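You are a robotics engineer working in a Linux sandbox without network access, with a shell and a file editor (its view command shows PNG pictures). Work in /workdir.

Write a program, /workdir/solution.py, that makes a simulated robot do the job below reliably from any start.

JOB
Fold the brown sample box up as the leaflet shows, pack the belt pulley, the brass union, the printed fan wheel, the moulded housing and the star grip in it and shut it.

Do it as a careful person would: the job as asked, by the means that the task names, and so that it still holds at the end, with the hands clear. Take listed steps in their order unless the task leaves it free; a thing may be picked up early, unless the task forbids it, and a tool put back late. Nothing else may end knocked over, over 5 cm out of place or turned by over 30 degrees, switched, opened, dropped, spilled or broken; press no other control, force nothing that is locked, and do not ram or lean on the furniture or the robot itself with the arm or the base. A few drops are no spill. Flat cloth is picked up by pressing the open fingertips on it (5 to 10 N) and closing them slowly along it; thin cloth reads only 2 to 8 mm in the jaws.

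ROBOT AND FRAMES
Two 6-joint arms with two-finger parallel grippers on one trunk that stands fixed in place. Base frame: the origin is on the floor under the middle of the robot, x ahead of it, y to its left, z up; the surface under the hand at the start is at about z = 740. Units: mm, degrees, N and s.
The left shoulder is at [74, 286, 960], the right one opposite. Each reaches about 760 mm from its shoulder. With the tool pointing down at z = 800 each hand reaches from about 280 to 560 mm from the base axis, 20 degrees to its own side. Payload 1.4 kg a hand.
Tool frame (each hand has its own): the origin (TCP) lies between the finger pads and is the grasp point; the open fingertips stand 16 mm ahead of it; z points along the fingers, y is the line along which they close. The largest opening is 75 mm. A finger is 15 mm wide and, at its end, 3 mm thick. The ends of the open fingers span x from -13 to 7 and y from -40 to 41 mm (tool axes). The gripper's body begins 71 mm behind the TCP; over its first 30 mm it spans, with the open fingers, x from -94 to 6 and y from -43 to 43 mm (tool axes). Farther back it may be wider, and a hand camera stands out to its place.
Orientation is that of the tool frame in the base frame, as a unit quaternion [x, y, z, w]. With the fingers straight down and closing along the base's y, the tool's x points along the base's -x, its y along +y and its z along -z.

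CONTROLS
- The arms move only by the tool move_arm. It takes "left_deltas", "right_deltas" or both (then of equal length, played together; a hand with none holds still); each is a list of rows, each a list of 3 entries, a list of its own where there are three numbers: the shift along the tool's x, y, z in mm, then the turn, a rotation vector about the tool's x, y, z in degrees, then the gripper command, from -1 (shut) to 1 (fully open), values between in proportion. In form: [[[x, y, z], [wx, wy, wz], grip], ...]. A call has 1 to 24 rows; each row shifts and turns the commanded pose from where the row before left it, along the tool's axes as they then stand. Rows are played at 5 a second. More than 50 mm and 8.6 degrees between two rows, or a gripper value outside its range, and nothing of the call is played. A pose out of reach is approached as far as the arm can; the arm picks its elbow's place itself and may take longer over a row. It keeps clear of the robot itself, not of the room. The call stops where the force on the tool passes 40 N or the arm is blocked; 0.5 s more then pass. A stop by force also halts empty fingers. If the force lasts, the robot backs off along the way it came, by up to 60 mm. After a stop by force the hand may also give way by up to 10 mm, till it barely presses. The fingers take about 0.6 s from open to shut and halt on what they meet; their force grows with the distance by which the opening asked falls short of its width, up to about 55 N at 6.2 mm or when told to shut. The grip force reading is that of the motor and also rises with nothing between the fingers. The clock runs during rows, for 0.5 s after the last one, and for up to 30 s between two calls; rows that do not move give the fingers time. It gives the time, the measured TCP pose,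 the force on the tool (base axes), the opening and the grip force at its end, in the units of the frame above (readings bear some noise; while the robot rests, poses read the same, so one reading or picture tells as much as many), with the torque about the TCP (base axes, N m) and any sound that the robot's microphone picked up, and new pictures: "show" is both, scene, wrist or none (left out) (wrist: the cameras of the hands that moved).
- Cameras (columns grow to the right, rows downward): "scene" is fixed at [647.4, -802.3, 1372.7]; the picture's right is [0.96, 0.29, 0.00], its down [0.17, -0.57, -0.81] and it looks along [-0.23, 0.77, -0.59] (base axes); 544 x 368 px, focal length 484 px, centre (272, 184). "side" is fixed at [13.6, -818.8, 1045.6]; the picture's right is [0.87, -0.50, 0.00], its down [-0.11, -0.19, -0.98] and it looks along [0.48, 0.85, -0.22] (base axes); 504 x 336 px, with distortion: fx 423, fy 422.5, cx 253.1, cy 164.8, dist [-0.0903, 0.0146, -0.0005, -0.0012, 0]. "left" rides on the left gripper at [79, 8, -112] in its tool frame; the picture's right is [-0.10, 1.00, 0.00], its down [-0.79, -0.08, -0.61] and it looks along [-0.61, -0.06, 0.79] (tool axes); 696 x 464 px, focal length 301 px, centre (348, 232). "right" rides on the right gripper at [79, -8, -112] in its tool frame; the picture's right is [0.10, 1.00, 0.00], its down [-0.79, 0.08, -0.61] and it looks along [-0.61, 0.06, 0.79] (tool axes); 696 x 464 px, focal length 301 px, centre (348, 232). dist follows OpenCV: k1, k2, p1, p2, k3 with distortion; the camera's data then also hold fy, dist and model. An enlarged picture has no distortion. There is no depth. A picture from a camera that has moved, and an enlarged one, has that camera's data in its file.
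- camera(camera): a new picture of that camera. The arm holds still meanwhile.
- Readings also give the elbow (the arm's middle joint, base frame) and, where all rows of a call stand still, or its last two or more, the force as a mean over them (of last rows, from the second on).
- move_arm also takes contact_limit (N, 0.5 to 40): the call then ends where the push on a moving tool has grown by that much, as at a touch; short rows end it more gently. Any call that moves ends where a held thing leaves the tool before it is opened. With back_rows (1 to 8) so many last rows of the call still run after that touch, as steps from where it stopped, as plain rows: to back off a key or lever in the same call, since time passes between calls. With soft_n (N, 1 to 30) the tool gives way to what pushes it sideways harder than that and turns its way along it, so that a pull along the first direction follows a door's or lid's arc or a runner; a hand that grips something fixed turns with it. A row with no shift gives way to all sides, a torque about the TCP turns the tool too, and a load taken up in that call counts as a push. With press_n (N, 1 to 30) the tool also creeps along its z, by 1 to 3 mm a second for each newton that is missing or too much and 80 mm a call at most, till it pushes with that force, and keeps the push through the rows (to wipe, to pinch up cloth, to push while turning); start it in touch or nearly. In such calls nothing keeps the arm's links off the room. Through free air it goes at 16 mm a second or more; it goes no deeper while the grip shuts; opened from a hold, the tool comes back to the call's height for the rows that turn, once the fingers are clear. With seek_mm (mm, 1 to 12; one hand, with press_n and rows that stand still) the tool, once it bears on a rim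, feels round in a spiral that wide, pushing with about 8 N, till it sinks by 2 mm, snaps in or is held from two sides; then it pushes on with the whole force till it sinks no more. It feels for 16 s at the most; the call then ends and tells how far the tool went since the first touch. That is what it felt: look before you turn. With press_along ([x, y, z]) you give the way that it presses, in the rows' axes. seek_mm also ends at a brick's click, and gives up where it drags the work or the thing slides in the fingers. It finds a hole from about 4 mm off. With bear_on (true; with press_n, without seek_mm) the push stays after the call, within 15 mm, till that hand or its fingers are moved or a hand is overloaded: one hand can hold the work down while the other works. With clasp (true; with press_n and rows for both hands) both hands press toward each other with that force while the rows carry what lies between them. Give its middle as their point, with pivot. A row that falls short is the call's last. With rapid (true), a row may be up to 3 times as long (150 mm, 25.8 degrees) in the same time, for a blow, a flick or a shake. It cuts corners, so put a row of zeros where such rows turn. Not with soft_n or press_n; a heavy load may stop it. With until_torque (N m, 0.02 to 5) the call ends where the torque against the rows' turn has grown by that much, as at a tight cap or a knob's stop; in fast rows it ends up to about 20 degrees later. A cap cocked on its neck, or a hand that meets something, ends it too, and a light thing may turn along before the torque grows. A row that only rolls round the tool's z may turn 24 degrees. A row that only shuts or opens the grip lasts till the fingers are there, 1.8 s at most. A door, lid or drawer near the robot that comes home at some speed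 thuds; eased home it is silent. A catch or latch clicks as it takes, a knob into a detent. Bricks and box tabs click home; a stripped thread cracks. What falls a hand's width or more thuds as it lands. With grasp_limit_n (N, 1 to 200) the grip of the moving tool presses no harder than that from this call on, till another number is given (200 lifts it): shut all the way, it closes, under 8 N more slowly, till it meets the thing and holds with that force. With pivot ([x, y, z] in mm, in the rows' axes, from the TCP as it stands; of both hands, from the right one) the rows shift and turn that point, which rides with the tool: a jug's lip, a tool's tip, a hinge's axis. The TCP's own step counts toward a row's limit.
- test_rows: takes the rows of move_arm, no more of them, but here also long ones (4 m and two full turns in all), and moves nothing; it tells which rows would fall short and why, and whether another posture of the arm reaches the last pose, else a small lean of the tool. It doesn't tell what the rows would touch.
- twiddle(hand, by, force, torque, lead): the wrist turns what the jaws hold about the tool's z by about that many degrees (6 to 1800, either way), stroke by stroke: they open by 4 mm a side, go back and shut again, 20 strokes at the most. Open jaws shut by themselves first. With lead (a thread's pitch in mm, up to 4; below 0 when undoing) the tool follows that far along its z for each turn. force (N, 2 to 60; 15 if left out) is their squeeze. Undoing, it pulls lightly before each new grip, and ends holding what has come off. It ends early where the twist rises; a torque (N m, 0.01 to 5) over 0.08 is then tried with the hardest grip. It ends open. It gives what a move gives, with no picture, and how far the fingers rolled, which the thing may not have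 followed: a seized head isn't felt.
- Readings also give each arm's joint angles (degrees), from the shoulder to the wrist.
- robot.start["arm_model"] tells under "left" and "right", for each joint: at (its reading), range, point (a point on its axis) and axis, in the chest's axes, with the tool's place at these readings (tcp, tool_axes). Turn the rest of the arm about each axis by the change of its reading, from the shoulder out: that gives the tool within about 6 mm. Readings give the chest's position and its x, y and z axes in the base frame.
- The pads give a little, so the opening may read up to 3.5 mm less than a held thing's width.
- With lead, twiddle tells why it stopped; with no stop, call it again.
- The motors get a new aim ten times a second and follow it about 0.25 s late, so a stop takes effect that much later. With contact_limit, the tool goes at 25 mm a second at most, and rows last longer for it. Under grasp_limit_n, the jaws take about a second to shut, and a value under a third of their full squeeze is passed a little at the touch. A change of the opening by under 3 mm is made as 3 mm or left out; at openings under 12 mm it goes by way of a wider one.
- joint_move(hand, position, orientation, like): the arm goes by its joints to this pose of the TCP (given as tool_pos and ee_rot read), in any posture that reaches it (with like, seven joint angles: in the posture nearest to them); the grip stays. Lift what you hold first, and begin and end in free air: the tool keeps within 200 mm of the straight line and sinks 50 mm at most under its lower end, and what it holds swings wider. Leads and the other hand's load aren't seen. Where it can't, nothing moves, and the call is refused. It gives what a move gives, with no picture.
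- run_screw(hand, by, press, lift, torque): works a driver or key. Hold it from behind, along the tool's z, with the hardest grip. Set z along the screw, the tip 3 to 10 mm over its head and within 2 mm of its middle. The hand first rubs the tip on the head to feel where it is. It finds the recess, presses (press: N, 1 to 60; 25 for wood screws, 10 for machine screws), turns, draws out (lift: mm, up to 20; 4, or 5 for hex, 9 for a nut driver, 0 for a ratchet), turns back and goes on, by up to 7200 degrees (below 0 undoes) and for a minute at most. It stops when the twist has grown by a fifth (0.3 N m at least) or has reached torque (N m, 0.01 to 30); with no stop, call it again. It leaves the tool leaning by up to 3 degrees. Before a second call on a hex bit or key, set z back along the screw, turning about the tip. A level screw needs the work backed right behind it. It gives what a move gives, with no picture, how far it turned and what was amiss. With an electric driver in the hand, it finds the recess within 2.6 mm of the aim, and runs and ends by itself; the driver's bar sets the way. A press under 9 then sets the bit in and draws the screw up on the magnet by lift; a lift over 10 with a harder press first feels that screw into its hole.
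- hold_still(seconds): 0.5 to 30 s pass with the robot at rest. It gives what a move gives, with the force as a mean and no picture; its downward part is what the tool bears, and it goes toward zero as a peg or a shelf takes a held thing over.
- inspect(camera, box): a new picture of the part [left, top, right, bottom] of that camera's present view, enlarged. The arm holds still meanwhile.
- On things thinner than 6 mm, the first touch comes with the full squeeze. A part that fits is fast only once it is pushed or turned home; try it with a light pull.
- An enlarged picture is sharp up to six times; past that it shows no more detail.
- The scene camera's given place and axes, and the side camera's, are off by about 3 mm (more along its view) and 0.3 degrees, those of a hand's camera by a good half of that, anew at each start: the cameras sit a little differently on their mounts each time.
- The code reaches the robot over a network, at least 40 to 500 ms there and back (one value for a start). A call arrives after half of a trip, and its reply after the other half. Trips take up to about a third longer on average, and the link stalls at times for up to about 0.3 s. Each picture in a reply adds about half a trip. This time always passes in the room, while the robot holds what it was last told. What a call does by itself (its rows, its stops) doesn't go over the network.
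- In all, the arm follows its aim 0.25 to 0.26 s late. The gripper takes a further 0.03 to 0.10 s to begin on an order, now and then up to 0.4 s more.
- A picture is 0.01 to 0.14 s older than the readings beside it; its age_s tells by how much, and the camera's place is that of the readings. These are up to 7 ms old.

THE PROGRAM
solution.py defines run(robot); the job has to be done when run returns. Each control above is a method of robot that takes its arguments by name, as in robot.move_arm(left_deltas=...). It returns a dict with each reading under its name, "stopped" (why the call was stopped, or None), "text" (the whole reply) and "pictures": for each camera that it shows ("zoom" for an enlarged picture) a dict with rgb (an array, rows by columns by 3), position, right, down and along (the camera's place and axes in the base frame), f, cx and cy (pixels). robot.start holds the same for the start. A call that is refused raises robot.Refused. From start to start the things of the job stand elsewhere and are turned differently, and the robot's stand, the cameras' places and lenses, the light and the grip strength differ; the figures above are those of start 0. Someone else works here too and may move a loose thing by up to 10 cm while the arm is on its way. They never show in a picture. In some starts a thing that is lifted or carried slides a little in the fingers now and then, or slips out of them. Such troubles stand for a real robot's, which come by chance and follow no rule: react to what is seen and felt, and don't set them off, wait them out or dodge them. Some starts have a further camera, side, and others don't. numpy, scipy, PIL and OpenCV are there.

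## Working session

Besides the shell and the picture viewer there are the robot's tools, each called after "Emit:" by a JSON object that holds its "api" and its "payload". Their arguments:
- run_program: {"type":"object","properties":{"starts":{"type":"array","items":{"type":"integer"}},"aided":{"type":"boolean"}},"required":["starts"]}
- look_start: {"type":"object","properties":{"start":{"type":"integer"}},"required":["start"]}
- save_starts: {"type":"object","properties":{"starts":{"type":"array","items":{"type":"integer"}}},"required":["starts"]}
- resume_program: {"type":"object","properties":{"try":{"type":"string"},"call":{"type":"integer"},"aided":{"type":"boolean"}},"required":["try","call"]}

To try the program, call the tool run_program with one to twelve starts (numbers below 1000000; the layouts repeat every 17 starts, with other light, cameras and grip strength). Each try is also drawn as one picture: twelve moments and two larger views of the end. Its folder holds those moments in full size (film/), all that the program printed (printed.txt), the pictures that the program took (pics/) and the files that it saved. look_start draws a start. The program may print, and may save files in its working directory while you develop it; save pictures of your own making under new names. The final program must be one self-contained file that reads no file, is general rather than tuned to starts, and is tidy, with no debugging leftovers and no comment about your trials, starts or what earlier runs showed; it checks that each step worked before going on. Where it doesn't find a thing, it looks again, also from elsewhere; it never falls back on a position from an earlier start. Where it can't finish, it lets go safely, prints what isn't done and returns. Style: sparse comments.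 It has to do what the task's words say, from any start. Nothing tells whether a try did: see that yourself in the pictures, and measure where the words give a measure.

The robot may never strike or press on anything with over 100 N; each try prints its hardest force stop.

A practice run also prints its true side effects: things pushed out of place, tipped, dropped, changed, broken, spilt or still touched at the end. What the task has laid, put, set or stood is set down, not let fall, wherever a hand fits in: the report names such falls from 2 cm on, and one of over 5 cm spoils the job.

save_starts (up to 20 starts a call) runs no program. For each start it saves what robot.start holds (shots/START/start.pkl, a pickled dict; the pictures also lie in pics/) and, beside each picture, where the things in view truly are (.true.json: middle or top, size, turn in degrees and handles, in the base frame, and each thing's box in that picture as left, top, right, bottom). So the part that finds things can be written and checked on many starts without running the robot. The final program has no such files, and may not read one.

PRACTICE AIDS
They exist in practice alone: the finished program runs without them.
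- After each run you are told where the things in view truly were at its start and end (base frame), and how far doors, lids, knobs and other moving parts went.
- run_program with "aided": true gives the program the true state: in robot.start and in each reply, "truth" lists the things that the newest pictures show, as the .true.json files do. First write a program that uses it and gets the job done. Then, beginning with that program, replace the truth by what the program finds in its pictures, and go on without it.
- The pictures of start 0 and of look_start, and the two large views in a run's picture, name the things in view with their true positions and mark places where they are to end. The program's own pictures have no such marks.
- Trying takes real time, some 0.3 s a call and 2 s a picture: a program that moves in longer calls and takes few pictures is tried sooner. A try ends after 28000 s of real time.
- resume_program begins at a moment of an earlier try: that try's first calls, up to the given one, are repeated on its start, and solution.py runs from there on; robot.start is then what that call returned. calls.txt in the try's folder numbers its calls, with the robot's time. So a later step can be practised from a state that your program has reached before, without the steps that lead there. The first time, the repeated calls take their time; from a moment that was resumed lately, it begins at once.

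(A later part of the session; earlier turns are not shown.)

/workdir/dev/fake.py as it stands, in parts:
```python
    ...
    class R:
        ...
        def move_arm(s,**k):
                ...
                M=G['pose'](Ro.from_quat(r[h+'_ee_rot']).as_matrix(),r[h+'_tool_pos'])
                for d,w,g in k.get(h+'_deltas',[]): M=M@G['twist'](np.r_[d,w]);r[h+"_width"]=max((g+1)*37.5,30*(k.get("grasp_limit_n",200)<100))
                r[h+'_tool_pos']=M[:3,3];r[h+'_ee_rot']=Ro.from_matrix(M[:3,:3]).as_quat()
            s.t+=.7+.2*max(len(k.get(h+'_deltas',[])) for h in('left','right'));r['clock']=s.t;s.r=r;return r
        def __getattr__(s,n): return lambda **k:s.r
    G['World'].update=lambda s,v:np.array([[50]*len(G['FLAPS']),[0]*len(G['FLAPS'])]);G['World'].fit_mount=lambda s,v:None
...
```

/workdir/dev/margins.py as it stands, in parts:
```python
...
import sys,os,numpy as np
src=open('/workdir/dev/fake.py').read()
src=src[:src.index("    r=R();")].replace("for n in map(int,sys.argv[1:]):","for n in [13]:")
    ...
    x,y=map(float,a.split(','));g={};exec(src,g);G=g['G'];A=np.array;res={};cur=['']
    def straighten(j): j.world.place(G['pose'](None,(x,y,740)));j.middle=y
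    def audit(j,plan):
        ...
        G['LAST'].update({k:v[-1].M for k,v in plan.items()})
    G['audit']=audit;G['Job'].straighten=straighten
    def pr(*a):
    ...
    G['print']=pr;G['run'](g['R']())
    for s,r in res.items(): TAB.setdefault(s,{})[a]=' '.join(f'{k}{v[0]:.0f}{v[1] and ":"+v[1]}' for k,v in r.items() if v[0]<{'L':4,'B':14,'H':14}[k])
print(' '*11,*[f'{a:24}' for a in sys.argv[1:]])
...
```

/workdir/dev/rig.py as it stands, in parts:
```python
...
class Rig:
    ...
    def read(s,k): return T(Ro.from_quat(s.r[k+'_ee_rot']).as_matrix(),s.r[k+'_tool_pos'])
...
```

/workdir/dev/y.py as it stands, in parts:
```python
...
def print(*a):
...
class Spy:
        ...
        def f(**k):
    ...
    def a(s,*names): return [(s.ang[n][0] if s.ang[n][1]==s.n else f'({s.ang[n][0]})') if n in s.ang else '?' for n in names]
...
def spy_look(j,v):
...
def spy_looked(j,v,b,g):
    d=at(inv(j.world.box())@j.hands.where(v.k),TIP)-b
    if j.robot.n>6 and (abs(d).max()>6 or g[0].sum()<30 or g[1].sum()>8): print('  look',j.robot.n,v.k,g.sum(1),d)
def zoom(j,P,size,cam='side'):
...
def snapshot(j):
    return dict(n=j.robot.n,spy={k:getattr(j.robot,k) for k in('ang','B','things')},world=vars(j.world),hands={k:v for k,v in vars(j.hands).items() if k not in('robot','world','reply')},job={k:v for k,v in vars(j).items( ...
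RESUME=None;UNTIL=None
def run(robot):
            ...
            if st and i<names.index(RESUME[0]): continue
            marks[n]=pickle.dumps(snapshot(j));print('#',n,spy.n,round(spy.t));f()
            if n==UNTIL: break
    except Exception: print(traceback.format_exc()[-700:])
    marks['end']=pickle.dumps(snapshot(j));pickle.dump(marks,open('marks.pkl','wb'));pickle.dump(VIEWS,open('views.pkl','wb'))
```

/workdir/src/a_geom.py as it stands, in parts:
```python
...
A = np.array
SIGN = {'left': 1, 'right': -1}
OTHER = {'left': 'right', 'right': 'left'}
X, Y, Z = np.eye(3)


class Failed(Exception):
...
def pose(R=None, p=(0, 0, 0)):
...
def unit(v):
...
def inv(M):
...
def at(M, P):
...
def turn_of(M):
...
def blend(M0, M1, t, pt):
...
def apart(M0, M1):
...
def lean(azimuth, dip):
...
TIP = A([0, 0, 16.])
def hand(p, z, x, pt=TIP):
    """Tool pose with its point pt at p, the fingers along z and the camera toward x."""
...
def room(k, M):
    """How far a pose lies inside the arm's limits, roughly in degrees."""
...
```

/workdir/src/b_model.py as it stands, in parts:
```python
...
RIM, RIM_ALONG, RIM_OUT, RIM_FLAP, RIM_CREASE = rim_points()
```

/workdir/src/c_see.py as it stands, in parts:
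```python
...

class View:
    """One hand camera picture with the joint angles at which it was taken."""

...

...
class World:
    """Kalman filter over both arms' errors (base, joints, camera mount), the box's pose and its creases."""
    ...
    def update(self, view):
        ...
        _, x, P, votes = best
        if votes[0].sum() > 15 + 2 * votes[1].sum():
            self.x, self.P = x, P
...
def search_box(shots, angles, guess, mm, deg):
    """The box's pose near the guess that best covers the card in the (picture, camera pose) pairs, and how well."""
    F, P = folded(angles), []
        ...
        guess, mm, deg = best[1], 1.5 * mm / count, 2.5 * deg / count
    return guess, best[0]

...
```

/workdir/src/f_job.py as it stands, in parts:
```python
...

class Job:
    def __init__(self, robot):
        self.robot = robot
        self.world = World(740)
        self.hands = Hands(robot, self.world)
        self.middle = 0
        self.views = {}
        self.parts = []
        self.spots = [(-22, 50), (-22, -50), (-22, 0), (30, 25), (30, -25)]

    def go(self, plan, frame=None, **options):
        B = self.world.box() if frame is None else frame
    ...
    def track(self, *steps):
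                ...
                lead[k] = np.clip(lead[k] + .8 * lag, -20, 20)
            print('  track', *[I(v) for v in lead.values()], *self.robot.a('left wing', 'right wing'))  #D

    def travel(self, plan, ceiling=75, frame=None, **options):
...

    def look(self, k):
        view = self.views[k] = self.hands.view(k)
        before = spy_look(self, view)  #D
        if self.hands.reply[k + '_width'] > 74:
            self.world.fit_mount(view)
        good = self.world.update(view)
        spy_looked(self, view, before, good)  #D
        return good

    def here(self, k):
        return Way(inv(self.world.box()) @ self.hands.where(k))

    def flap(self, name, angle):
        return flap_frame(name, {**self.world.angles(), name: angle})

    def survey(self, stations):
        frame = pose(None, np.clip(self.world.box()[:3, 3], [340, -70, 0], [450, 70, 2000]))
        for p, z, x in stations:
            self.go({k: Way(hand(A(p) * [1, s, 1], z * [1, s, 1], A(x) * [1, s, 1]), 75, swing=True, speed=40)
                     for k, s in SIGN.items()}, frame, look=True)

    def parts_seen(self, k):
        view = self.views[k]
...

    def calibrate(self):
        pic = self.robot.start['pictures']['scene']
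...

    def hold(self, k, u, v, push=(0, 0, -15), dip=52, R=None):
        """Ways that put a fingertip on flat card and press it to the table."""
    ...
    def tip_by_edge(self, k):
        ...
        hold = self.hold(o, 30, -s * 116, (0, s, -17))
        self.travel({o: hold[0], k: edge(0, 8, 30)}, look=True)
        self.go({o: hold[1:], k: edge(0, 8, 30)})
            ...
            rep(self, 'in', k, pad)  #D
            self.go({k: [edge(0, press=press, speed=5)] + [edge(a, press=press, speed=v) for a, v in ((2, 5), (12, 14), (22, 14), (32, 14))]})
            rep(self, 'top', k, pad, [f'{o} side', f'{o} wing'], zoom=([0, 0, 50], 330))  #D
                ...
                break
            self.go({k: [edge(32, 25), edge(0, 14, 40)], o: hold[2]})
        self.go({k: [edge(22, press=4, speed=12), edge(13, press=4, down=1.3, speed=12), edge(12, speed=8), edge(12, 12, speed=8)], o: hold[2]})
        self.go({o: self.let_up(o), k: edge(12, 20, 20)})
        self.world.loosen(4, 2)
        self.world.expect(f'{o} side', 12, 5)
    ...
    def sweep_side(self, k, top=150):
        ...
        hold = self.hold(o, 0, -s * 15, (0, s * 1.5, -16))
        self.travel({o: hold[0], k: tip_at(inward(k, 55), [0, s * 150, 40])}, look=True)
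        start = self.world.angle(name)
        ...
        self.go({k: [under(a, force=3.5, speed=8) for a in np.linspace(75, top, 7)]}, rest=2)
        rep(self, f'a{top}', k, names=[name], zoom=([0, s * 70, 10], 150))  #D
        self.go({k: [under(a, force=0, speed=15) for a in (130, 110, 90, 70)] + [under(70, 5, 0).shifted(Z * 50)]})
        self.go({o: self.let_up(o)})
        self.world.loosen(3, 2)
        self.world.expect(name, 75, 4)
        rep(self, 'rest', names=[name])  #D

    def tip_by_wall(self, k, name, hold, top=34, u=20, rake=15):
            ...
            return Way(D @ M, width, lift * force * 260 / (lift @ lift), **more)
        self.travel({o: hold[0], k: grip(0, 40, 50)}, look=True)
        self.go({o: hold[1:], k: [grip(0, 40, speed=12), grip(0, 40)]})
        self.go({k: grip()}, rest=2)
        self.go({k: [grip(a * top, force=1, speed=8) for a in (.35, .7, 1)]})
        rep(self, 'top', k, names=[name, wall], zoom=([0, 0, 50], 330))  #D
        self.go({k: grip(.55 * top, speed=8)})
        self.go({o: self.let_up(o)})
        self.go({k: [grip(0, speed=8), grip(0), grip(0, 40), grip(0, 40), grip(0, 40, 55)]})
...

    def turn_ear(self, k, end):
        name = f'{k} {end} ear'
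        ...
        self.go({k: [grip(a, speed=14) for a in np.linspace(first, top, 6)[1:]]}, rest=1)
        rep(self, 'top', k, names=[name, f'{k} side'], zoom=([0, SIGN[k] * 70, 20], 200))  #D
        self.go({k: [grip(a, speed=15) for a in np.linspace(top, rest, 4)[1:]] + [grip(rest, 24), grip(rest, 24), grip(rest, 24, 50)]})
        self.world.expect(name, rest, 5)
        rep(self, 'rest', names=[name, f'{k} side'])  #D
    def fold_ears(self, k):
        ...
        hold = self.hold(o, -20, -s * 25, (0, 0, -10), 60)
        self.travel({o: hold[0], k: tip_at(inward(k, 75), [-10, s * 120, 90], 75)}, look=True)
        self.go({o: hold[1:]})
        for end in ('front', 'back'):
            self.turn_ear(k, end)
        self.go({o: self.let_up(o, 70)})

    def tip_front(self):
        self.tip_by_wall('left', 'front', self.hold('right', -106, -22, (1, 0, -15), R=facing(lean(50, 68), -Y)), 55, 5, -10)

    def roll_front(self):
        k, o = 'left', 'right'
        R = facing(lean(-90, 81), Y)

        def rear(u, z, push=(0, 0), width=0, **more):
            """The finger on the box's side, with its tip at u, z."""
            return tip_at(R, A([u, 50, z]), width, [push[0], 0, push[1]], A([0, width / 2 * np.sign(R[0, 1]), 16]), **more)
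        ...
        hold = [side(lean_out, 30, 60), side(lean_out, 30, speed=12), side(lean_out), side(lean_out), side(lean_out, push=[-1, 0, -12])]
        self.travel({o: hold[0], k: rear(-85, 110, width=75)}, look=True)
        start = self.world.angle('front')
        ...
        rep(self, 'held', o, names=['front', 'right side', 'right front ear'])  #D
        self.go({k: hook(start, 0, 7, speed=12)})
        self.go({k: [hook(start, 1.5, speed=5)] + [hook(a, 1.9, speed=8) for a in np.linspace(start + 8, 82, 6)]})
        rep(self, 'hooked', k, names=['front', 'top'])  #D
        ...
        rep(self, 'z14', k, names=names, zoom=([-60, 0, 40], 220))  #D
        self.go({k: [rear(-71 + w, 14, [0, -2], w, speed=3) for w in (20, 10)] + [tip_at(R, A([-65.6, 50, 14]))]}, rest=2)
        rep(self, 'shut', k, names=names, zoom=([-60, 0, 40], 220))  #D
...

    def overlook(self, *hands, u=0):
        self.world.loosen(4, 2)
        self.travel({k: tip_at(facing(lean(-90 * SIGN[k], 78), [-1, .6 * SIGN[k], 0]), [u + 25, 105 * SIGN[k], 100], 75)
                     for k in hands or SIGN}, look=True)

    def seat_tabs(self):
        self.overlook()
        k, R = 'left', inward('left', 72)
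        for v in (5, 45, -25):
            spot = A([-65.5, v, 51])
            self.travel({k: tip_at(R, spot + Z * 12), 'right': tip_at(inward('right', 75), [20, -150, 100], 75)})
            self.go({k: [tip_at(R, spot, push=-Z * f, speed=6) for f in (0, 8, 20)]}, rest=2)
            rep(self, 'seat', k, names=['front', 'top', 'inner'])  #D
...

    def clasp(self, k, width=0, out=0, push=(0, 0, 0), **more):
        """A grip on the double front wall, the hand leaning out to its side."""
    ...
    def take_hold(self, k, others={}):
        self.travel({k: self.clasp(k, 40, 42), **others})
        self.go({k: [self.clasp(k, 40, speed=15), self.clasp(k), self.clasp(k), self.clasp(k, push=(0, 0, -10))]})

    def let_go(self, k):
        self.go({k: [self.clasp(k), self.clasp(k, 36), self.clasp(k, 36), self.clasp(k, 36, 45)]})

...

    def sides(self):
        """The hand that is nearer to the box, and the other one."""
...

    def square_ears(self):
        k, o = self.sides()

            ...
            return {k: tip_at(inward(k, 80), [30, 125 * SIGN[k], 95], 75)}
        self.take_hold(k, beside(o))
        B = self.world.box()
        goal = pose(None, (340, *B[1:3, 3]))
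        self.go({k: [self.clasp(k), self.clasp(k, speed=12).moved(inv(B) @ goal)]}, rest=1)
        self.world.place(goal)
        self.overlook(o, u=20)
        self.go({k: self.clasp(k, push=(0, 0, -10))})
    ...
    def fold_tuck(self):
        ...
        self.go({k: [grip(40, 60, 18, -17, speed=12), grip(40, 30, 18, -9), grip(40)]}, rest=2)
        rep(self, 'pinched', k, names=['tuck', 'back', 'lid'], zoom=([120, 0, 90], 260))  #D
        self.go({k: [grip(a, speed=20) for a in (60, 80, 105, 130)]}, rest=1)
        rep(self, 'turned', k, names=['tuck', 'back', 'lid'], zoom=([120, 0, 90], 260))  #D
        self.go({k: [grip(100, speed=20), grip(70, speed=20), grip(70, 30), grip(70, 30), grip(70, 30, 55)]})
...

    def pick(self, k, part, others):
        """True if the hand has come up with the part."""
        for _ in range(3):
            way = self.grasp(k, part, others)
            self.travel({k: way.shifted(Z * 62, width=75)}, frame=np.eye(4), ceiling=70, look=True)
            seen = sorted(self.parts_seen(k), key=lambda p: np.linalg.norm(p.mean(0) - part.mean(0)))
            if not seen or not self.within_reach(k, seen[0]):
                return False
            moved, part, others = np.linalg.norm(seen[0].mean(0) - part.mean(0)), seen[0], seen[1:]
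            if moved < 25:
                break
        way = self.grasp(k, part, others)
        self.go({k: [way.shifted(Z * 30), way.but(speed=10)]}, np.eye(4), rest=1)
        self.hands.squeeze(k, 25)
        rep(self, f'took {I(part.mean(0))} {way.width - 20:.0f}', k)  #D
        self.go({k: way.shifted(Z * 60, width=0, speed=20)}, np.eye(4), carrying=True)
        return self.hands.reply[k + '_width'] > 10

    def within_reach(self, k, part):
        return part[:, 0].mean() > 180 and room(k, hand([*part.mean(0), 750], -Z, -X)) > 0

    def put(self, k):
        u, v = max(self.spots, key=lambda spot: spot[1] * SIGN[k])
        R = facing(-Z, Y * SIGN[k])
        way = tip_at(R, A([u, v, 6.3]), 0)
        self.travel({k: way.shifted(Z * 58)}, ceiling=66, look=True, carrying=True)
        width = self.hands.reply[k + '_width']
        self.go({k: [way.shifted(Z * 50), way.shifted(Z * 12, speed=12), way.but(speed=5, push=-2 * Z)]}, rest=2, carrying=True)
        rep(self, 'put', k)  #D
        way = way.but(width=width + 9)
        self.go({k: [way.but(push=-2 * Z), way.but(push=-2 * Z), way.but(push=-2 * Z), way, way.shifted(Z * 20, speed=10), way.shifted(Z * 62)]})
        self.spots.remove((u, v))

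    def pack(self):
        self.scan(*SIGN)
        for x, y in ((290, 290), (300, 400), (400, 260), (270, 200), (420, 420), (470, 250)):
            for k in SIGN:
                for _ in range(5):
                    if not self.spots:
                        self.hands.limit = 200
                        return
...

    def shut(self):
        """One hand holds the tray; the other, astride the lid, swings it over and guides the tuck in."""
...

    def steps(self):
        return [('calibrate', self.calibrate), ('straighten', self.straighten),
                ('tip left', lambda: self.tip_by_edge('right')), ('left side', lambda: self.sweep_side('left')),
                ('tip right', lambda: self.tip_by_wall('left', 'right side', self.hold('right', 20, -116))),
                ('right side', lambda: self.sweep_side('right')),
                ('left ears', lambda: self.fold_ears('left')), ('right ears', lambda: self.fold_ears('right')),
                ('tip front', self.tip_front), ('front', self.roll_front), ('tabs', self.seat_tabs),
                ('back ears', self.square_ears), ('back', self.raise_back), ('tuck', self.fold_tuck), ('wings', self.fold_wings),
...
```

```bash
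cd /workdir && cp -r src tmp/src_bak1 && python3 - <<'EOF'
p='src/f_job.py';s=open(p).read()
def swap(a,b,new):
    global s
    i=s.index(a);j=s.index(b,i) if b else len(s);s=s[:i]+new+s[j:]
def rep(a,b):
    global s
    assert a in s,a
    s=s.replace(a,b)
swap("class Job:","    def go(self",'''class Job:
    def __init__(self, robot):
        self.robot = robot
        self.world = World(TABLE)
        self.hands = Hands(robot, self.world)
        self.home = pose(None, (402, 0, TABLE))
        self.views, self.agreed, self.done = {}, {}, set()
        self.spots = [(-22, 50), (-22, -50), (-22, 0), (30, 25), (30, -25)]

''')
swap("    def look(self, k)","    def here(self",'''    def look(self, k):
        view = self.views[k] = self.hands.view(k)
        before = spy_look(self, view)  #D
        if self.hands.reply[k + '_width'] > 74:
            self.world.fit_mount(view)
        votes = self.world.update(view)
        self.agreed[k] = agrees(votes)
        spy_looked(self, view, before, votes)  #D

    def arrive(self, plan, **options):
        """Travels there and makes sure that the box is as believed."""
        for _ in range(2):
            B = self.world.box()
            self.travel(plan, look=True, **options)
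            check(any(self.agreed[k] for k in plan), 'the box is not as expected')
            if apart(B, self.world.box()) < 15:
                break

    def holds_card(self, k):
        check(1 < self.hands.reply[k + '_width'] < 14, 'the card is not between the fingers')

''')
swap("    def calibrate(self)","    def hold(self, k, u",'''    def find_box(self, mm, deg, *hands):
        pic = self.robot.camera(camera='scene')['pictures']['scene']
        shots = [(pic, camera_pose(pic))] + [(self.views[k].pic, self.world.camera(self.views[k])) for k in hands]
        self.world.place(search_box(shots, self.world.angles(), self.world.box(), mm, deg))
        self.world.loosen(15, 4)

    def calibrate(self):
        self.world.place(self.home)
        self.find_box(260, 60)
        self.survey([([-60, 150, 170], lean(-20, 85), [-1, .3, 0]), ([-20, 150, 110], lean(-80, 60), [0, 1, 0]),
                     ([-20, 145, 130], lean(0, 72), [-.25, 1, 0]), ([0, 110, 90], lean(-60, 70), [-.2, -1, 0])])
        check(all(self.agreed.values()), 'the box was not found')
        rep(self, 'calibrated')  #D

    def withdraw(self):
        """Eases both hands, lets go and draws them up and away."""
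        self.hands.limit = 200
        for _ in range(3):
            ways = {k: Way(self.hands.where(k), speed=10) for k in SIGN}
            wide = {k: min(75, self.hands.reply[k + '_width'] + 14 * (self.hands.reply[k + '_width'] > 1)) for k in SIGN}
            out = {k: w.shifted(-35 * w.M[:3, 2] * (w.M[2, 3] < TABLE + 150), width=wide[k]) for k, w in ways.items()}
            if self.hands.move({k: [w, w.but(width=wide[k]), w.but(width=wide[k]), out[k]] for k, w in ways.items()}):
                break
        self.hands.lost = set(SIGN)
        self.travel({k: self.station(k, 290, 290) for k in SIGN}, 150, np.eye(4))

    def recover(self):
        """After a mishap: finds the box and its creases anew, and puts it back in its place."""
        self.withdraw()
        self.world.loosen(15, 5)
        self.scan(*SIGN, x=340, y=230)
        if not all(self.agreed.values()):
            self.find_box(130, 40, *SIGN)
        self.overlook()
        rep(self, 'recovered')  #D
        if not self.at_home(20, 7):
            self.clear()
            self.straighten()

    def station(self, k, x, y):
        return Way(hand([x, y * SIGN[k], 900], lean(-90 * SIGN[k], 85), -X + Y * SIGN[k] * .3), 75, swing=True, speed=40)

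    def scan(self, *hands, x=290, y=290):
        """Looks down on the table beside the box."""
        self.go({k: self.station(k, x, y) for k in hands}, np.eye(4), look=True)

    def clear(self):
        """Moves the parts that lie where the hands will work farther out."""
        self.scan(*SIGN, y=230)
        for k, s in SIGN.items():
            for _ in range(5):
                parts = self.parts_seen(k)
                self.scan(k, x=390, y=230)
                parts += [p for p in self.parts_seen(k) if all(np.linalg.norm(p.mean(0) - q.mean(0)) > 25 for q in parts)]
                near = [p for p in parts if 0 < p[:, 1].mean() * s < 205 and self.within_reach(k, p)]
                print('parts', *[I(p.mean(0)) + ',' for p in parts])  #D
                if not near:
                    break
                others = [p for p in parts if p is not near[0]]
                way = self.pick(k, near[0], others)
                if way:
                    self.set_aside(k, way, others)
                self.scan(k, y=230)
            self.scan(k)

    def set_aside(self, k, way, others):
        taken = np.vstack([at(self.world.box(), RIM)[:, :2]] + others)
        spots = np.mgrid[290:500:10, 230:400:10].reshape(2, -1).T * [1, SIGN[k]]
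        shifts = [A([*d, 0]) for d in spots[cdist(spots, taken).min(1) > 52] - at(way.M, TIP)[:2]]
        goal = way.shifted(min(shifts, key=lambda d: np.linalg.norm(d) - 10 * min(room(k, way.shifted(d).M) - 8, 0)))
        self.go({k: goal.shifted(Z * 26, speed=20)}, np.eye(4), carrying=True)
        self.set_down(k, goal.shifted(Z * -.5), np.eye(4))

    def at_home(self, mm, deg):
        D = inv(self.home) @ self.world.box()
        return np.linalg.norm(D[:2, 3]) < mm and abs(turn_of(D)[2]) < deg

    def straighten(self):
        """Slides the box, under two fingertips, to where both hands can work on it."""
        for _ in range(4):
            if self.at_home(8, 2.5):
                return
            u = np.clip(370 - self.world.box()[0, 3], -45, 45)
            spots = {k: A([u, s * (110 if self.world.angle(f'{k} side') < 4 else 55), 2.8]) for k, s in SIGN.items()}
            self.arrive({k: tip_at(inward(k, 65), p + Z * 60) for k, p in spots.items()})
            B = inv(self.home) @ self.world.box()
            self.world.place(self.home)

            def ways(t, up=0, press=0, drag=0, **more):
                return {k: tip_at(inward(k, 65), at(blend(B, np.eye(4), t, np.zeros(3)), p) + Z * up, 0,
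                                  unit(p - at(B, p) + 1e-6) * drag - Z * press, speed=10, **more) for k, p in spots.items()}
            self.go(legs(ways(0, 20), ways(0), ways(0, 0, 6)))
            self.track(*[ways(t, 0, 6, 1.8) for t in (.4, .8, 1, 1)])
            self.go(legs(ways(1, 0, 6), ways(1), ways(1, 30)))
            self.world.loosen(12, 5)
            self.overlook()
            rep(self, f'straight {I(self.world.x[36:42])}')  #D
        check(self.at_home(15, 5), 'the box would not slide to its place')

''')
rep("""            print('  track', *[I(v) for v in lead.values()], *self.robot.a('left wing', 'right wing'))  #D
""","")
rep("self.travel({o: hold[0], k: edge(0, 8, 30)}, look=True)","self.arrive({o: hold[0], k: edge(0, 8, 30)})")
rep("(22, 14), (32, 14))]})","(24, 14), (36, 14))]})")
rep("""> 85:
                break
            self.go({k: [edge(32, 25), edge(0, 14, 40)], o: hold[2]})
""","""> 76:
                break
            self.go({k: [edge(36, 25), edge(0, 14, 40)], o: hold[2]})
        else:
            raise Failed('the blank keeps slipping off the finger')
""")
rep("self.travel({o: hold[0], k: tip_at(inward(k, 55), [0, s * 150, 40])}, look=True)","self.arrive({o: hold[0], k: tip_at(inward(k, 55), [0, s * 150, 40])})")
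rep("""        rep(self, f'a{top}', k, names=[name], zoom=([0, s * 70, 10], 150))  #D
""","""        rep(self, f'a{top}', k, names=[name], zoom=([0, s * 70, 10], 150))  #D
        folded_over = at(self.here(k).M, TIP)[2] > 20
""")
rep("""        self.world.expect(name, 75, 4)
        rep(self, 'rest', names=[name])  #D
""","""        self.world.expect(name, 72 if folded_over else start, 4 if folded_over else 15)
        rep(self, 'rest', names=[name])  #D
        check(folded_over, 'the finger missed the wall')
""")
rep("self.travel({o: hold[0], k: grip(0, 40, 50)}, look=True)","self.arrive({o: hold[0], k: grip(0, 40, 50)})")
rep("""        self.go({k: grip()}, rest=2)
""","""        self.go({k: grip()}, rest=2)
        self.holds_card(k)
""")
rep("""        rep(self, 'top', k, names=[name, wall], zoom=([0, 0, 50], 330))  #D
""","""        rep(self, 'top', k, names=[name, wall], zoom=([0, 0, 50], 330))  #D
        self.holds_card(k)
""")
rep("""    def turn_ear(self""","""    def raise_side(self, k):
        name = f'{k} side'
        if self.world.angle(name) < 15 and k == 'left':
            self.tip_by_edge('right')
        elif self.world.angle(name) < 15:
            self.tip_by_wall('left', name, self.hold(k, 20, -116))
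        self.sweep_side(k)

    def turn_ear(self""")
rep("""        rep(self, 'top', k, names=[name, f'{k} side'], zoom=([0, SIGN[k] * 70, 20], 200))  #D
""","""        rep(self, 'top', k, names=[name, f'{k} side'], zoom=([0, SIGN[k] * 70, 20], 200))  #D
        self.holds_card(k)
""")
rep("self.travel({o: hold[0], k: tip_at(inward(k, 75), [-10, s * 120, 90], 75)}, look=True)","self.arrive({o: hold[0], k: tip_at(inward(k, 75), [-10, s * 120, 90], 75)})")
rep("""            self.turn_ear(k, end)
""","""            if (k, end) not in self.done:
                self.turn_ear(k, end)
                self.done.add((k, end))
""")
swap("    def tip_front(self)","    def roll_front","")
rep("""    def roll_front(self):
        k, o = 'left', 'right'
""","""    def roll_front(self):
        \"\"\"Raises the front wall against the ears, rolls the inner wall over them and presses its tabs into the floor.\"\"\"
        k, o = 'left', 'right'
        if self.world.angle('front') < 12:
            self.tip_by_wall(k, 'front', self.hold(o, -106, -22, (1, 0, -15), R=facing(lean(50, 68), -Y)), 50, 5, -14)
""")
rep("self.travel({o: hold[0], k: rear(-85, 110, width=75)}, look=True)","self.arrive({o: hold[0], k: rear(-85, 110, width=75)})")
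rep("""        self.go({k: hook(start, 0, 7, speed=12)})
""","""        self.holds_card(o)
        self.go({k: hook(start, 0, 7, speed=12)})
""")
swap("        self.go({k: [rear(-71 + w, 14","    def overlook",'''        self.hands.limit = 16
        wall = tip_at(R, A([-65.6, 50, 14]), push=-3 * Z)
        self.go({k: [rear(-71 + w, 14, [0, -2], w, speed=3) for w in (20, 10)] + [wall]}, rest=4)
        rep(self, 'shut', k, names=names, zoom=([-60, 0, 40], 220))  #D
        self.holds_card(k)
        self.go({o: [side(90), side(90, 30), side(90, 30), side(90, 30, 60)]})
        clicks, spot = self.hands.clicks, at(self.here(k).M, TIP) * [1, 0, 0] + [0, -45, 50]
        for u in (0, 3, -3):
            press = [tip_at(inward(o, 50), spot + [u, 0, up], 0, -Z * f, speed=v) for up, f, v in ((14, 0, 20), (0, 0, 6), (0, 8, 6), (0, 21, 6))]
            self.go({o: press}, rest=2)
            rep(self, 'seat', o, names=names)  #D
            self.go({o: [press[1], press[0].but(speed=6)]})
            if self.hands.clicks > clicks:
                break
        self.hands.limit = 200
        self.go({k: [wall.but(width=36, push=np.zeros(3)).shifted(Z * z) for z in (0, 0, 0, 60)], o: press[0].shifted([0, -40, 30])})
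        rep(self, 'free', o, names=names)  #D
        for name, angle in (('front', 89.6), ('top', 85), ('inner', 94)):
            self.world.expect(name, angle, 1.5)
        for name in ('left side', 'right side', 'left front ear', 'right front ear'):
            self.world.expect(name, 89.3, .7)
        self.world.loosen(6, 4)
        check(self.hands.clicks > clicks, 'the tabs did not click home')

''')
swap("    def overlook","    def clasp",'''    def overlook(self, *hands, u=0):
        self.world.loosen(4, 2)
        self.arrive({k: tip_at(facing(lean(-90 * SIGN[k], 78), [-1, .6 * SIGN[k], 0]), [u + 25, 105 * SIGN[k], 100], 75)
                     for k in hands or SIGN})

''')
rep("""self.clasp(k, push=(0, 0, -10))]})

    def let_go""","""self.clasp(k, push=(0, 0, -10))]})
        self.holds_card(k)

    def let_go""")
swap("    def sides(self)","    def square_ears","")
rep("k, o = self.sides()","k, o = 'right', 'left'")
rep("""        self.take_hold(k, beside(o))
        B = self.world.box()
        goal = pose(None, (340, *B[1:3, 3]))
        self.go({k: [self.clasp(k), self.clasp(k, speed=12).moved(inv(B) @ goal)]}, rest=1)
        self.world.place(goal)
""","""        self.overlook()
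        self.take_hold(k, beside(o))
        self.home = pose(None, (340, 0, TABLE))
        self.go({k: [self.clasp(k), self.clasp(k, speed=12).moved(inv(self.world.box()) @ self.home)]}, rest=1)
        self.world.place(self.home)
""")
rep("""        rep(self, 'pinched', k, names=['tuck', 'back', 'lid'], zoom=([120, 0, 90], 260))  #D
""","""        rep(self, 'pinched', k, names=['tuck', 'back', 'lid'], zoom=([120, 0, 90], 260))  #D
        self.holds_card(k)
""")
swap("    def pick(self","    def shut(self",'''    def pick(self, k, part, others):
        """The way in which the hand has taken the part, if it has come up with it."""
        for _ in range(3):
            way = self.grasp(k, part, others)
            self.travel({k: way.shifted(Z * 62, width=75)}, frame=np.eye(4), ceiling=70, look=True)
            seen = sorted(self.parts_seen(k), key=lambda p: np.linalg.norm(p.mean(0) - part.mean(0)))
            if not seen or not self.within_reach(k, seen[0]):
                return None
            moved, part, others = np.linalg.norm(seen[0].mean(0) - part.mean(0)), seen[0], seen[1:]
            if moved < 25:
                break
        way = self.grasp(k, part, others)
        self.go({k: [way.shifted(Z * 30), way.but(speed=10)]}, np.eye(4), rest=1)
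        self.hands.squeeze(k, 25)
        rep(self, f'took {I(part.mean(0))} {way.width - 20:.0f}', k)  #D
        way = way.but(width=0)
        self.go({k: way.shifted(Z * 26, speed=20)}, np.eye(4), carrying=True)
        if self.hands.reply[k + '_width'] > 10:
            return way
        self.go({k: way.shifted(Z * 70, width=75)}, np.eye(4))

    def within_reach(self, k, part):
        return part[:, 0].mean() > 180 and room(k, hand([*part.mean(0), 750], -Z, -X)) > 0

    def set_down(self, k, way, frame=None):
        width = self.hands.reply[k + '_width']
        self.go({k: [way.shifted(Z * 12, speed=12), way.but(speed=5, push=-2 * Z)]}, frame, rest=2, carrying=True)
        rep(self, 'put', k)  #D
        way = way.but(width=width + 9)
        self.go({k: [way.but(push=-2 * Z)] * 3 + [way, way.shifted(Z * 20, speed=10), way.shifted(Z * 62)]}, frame)
        self.hands.limit = 200

    def put(self, k):
        u, v = max(self.spots, key=lambda spot: spot[1] * SIGN[k])
        way = tip_at(facing(-Z, Y * SIGN[k]), A([u, v, 6.3]), 0)
        self.travel({k: way.shifted(Z * 58)}, ceiling=66, look=True, carrying=True)
        self.go({k: way.shifted(Z * 50)}, carrying=True)
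        self.set_down(k, way)
        self.spots.remove((u, v))

    def pack(self):
        self.scan(*SIGN)
        for x, y in ((290, 290), (300, 400), (400, 260), (270, 200), (420, 420), (470, 250)):
            for k in SIGN:
                for _ in range(5):
                    if not self.spots:
                        return
                    self.scan(k, x=x, y=y)
                    seen = self.parts_seen(k)
                    mine = [p for p in seen if self.within_reach(k, p) and p[:, 1].mean() * SIGN[k] > 0]
                    print('parts', *[I(p.mean(0)) + ',' for p in seen])  #D
                    if not mine:
                        break
                    if self.pick(k, mine[0], [p for p in seen if p is not mine[0]]):
                        self.put(k)
        check(not self.spots, 'not all parts were found')

''')
swap("    def steps(self)",None,'''    def steps(self):
        return [('calibrate', self.calibrate), ('clear', self.clear), ('straighten', self.straighten),
                ('left side', lambda: self.raise_side('left')), ('right side', lambda: self.raise_side('right')),
                ('left ears', lambda: self.fold_ears('left')), ('right ears', lambda: self.fold_ears('right')),
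                ('front', self.roll_front), ('back ears', self.square_ears), ('back', self.raise_back),
                ('tuck', self.fold_tuck), ('wings', self.fold_wings), ('pack', self.pack), ('shut', self.shut)]
''')
open(p,'w').write(s)

p='src/a_geom.py';s=open(p).read()
rep("""X, Y, Z = np.eye(3)
""","""X, Y, Z = np.eye(3)
TABLE = 740
""")
rep("""    pass

""","""    pass


def check(condition, trouble):
    if not condition:
        raise Failed(trouble)

""")
open(p,'w').write(s)
p='src/c_see.py';s=open(p).read()
rep("if votes[0].sum() > 15 + 2 * votes[1].sum():","if agrees(votes):")
rep("""class View:""","""def agrees(votes):
    return votes[0].sum() > 15 + 3 * votes[1].sum()


class View:""")
rep("    return guess, best[0]","    return guess")
rep(" pairs, and how well."," pairs.")
open(p,'w').write(s)
p='dev/y.py';s=open(p).read()
rep("""print('#',n,spy.n,round(spy.t));f()
""","""print('#',n,spy.n,round(spy.t))
            for attempt in range(TRIES):
                try:
                    if attempt: j.recover()
                    f();break
                except Failed as e:
                    print('FAILED',spy.n,n,e,[f.lineno for f in traceback.extract_tb(e.__traceback__)][1:]);marks[f'fail{attempt}']=pickle.dumps(snapshot(j))
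            else: break
""")
rep("RESUME=None;","RESUME=None;TRIES=1;")
rep("abs(d).max()>6 or g[0].sum()<30 or g[1].sum()>8","abs(d).max()>8 or g[1].sum()>12")
open(p,'w').write(s)
p='dev/fake.py';s=open(p).read()
rep("""r[h+"_width"]=max((g+1)*37.5,30*(k.get("grasp_limit_n",200)<100))""","""r[h+"_width"]=max((g+1)*37.5,30 if k.get("grasp_limit_n",200)==25 else 2)""")
rep("""    r=R();""","""    G['check']=lambda *a:None
    r=R();""")
rep("""        def __getattr__(s,n)""","""        def camera(s,**k): return st
        def __getattr__(s,n)""")
open(p,'w').write(s)
EOF
sed -i 's/^B,c=search_box/B=search_box/' tmp/v2.py; dev/b ZOOM=False && python3 dev/fake.py 13 5 | cut -c1-150 | grep -v "box"; sed -i "s/{'L':4,'B':14,'H':14}/{'L':9,'B':24,'H':16}/; s/def straighten(j): j.world.place(G\['pose'\](None,(x,y,740)));j.middle=y/def straighten(j): j.world.place(G['pose'](None,(x,y,740)))/; s/G\['Job'\].straighten=straighten/G['Job'].straighten=straighten;G['Job'].clear=lambda j:None/" dev/margins.py; python3 dev/margins.py 392,0 402,0 412,0
```

```text
layout 13 sim time 601
layout 5 sim time 744
            392,0                    402,0                    412,0                   
left ears   B18:l                                             L5:lr                   
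right ears  B18:r                                             L5:rr                   
front       H16 B12:l                H16 B21:l                H16                     
back        B9:l                     B9:l                     B9:l                    
tuck        L6:rr                    L6:rr                    L6:rr                   
```

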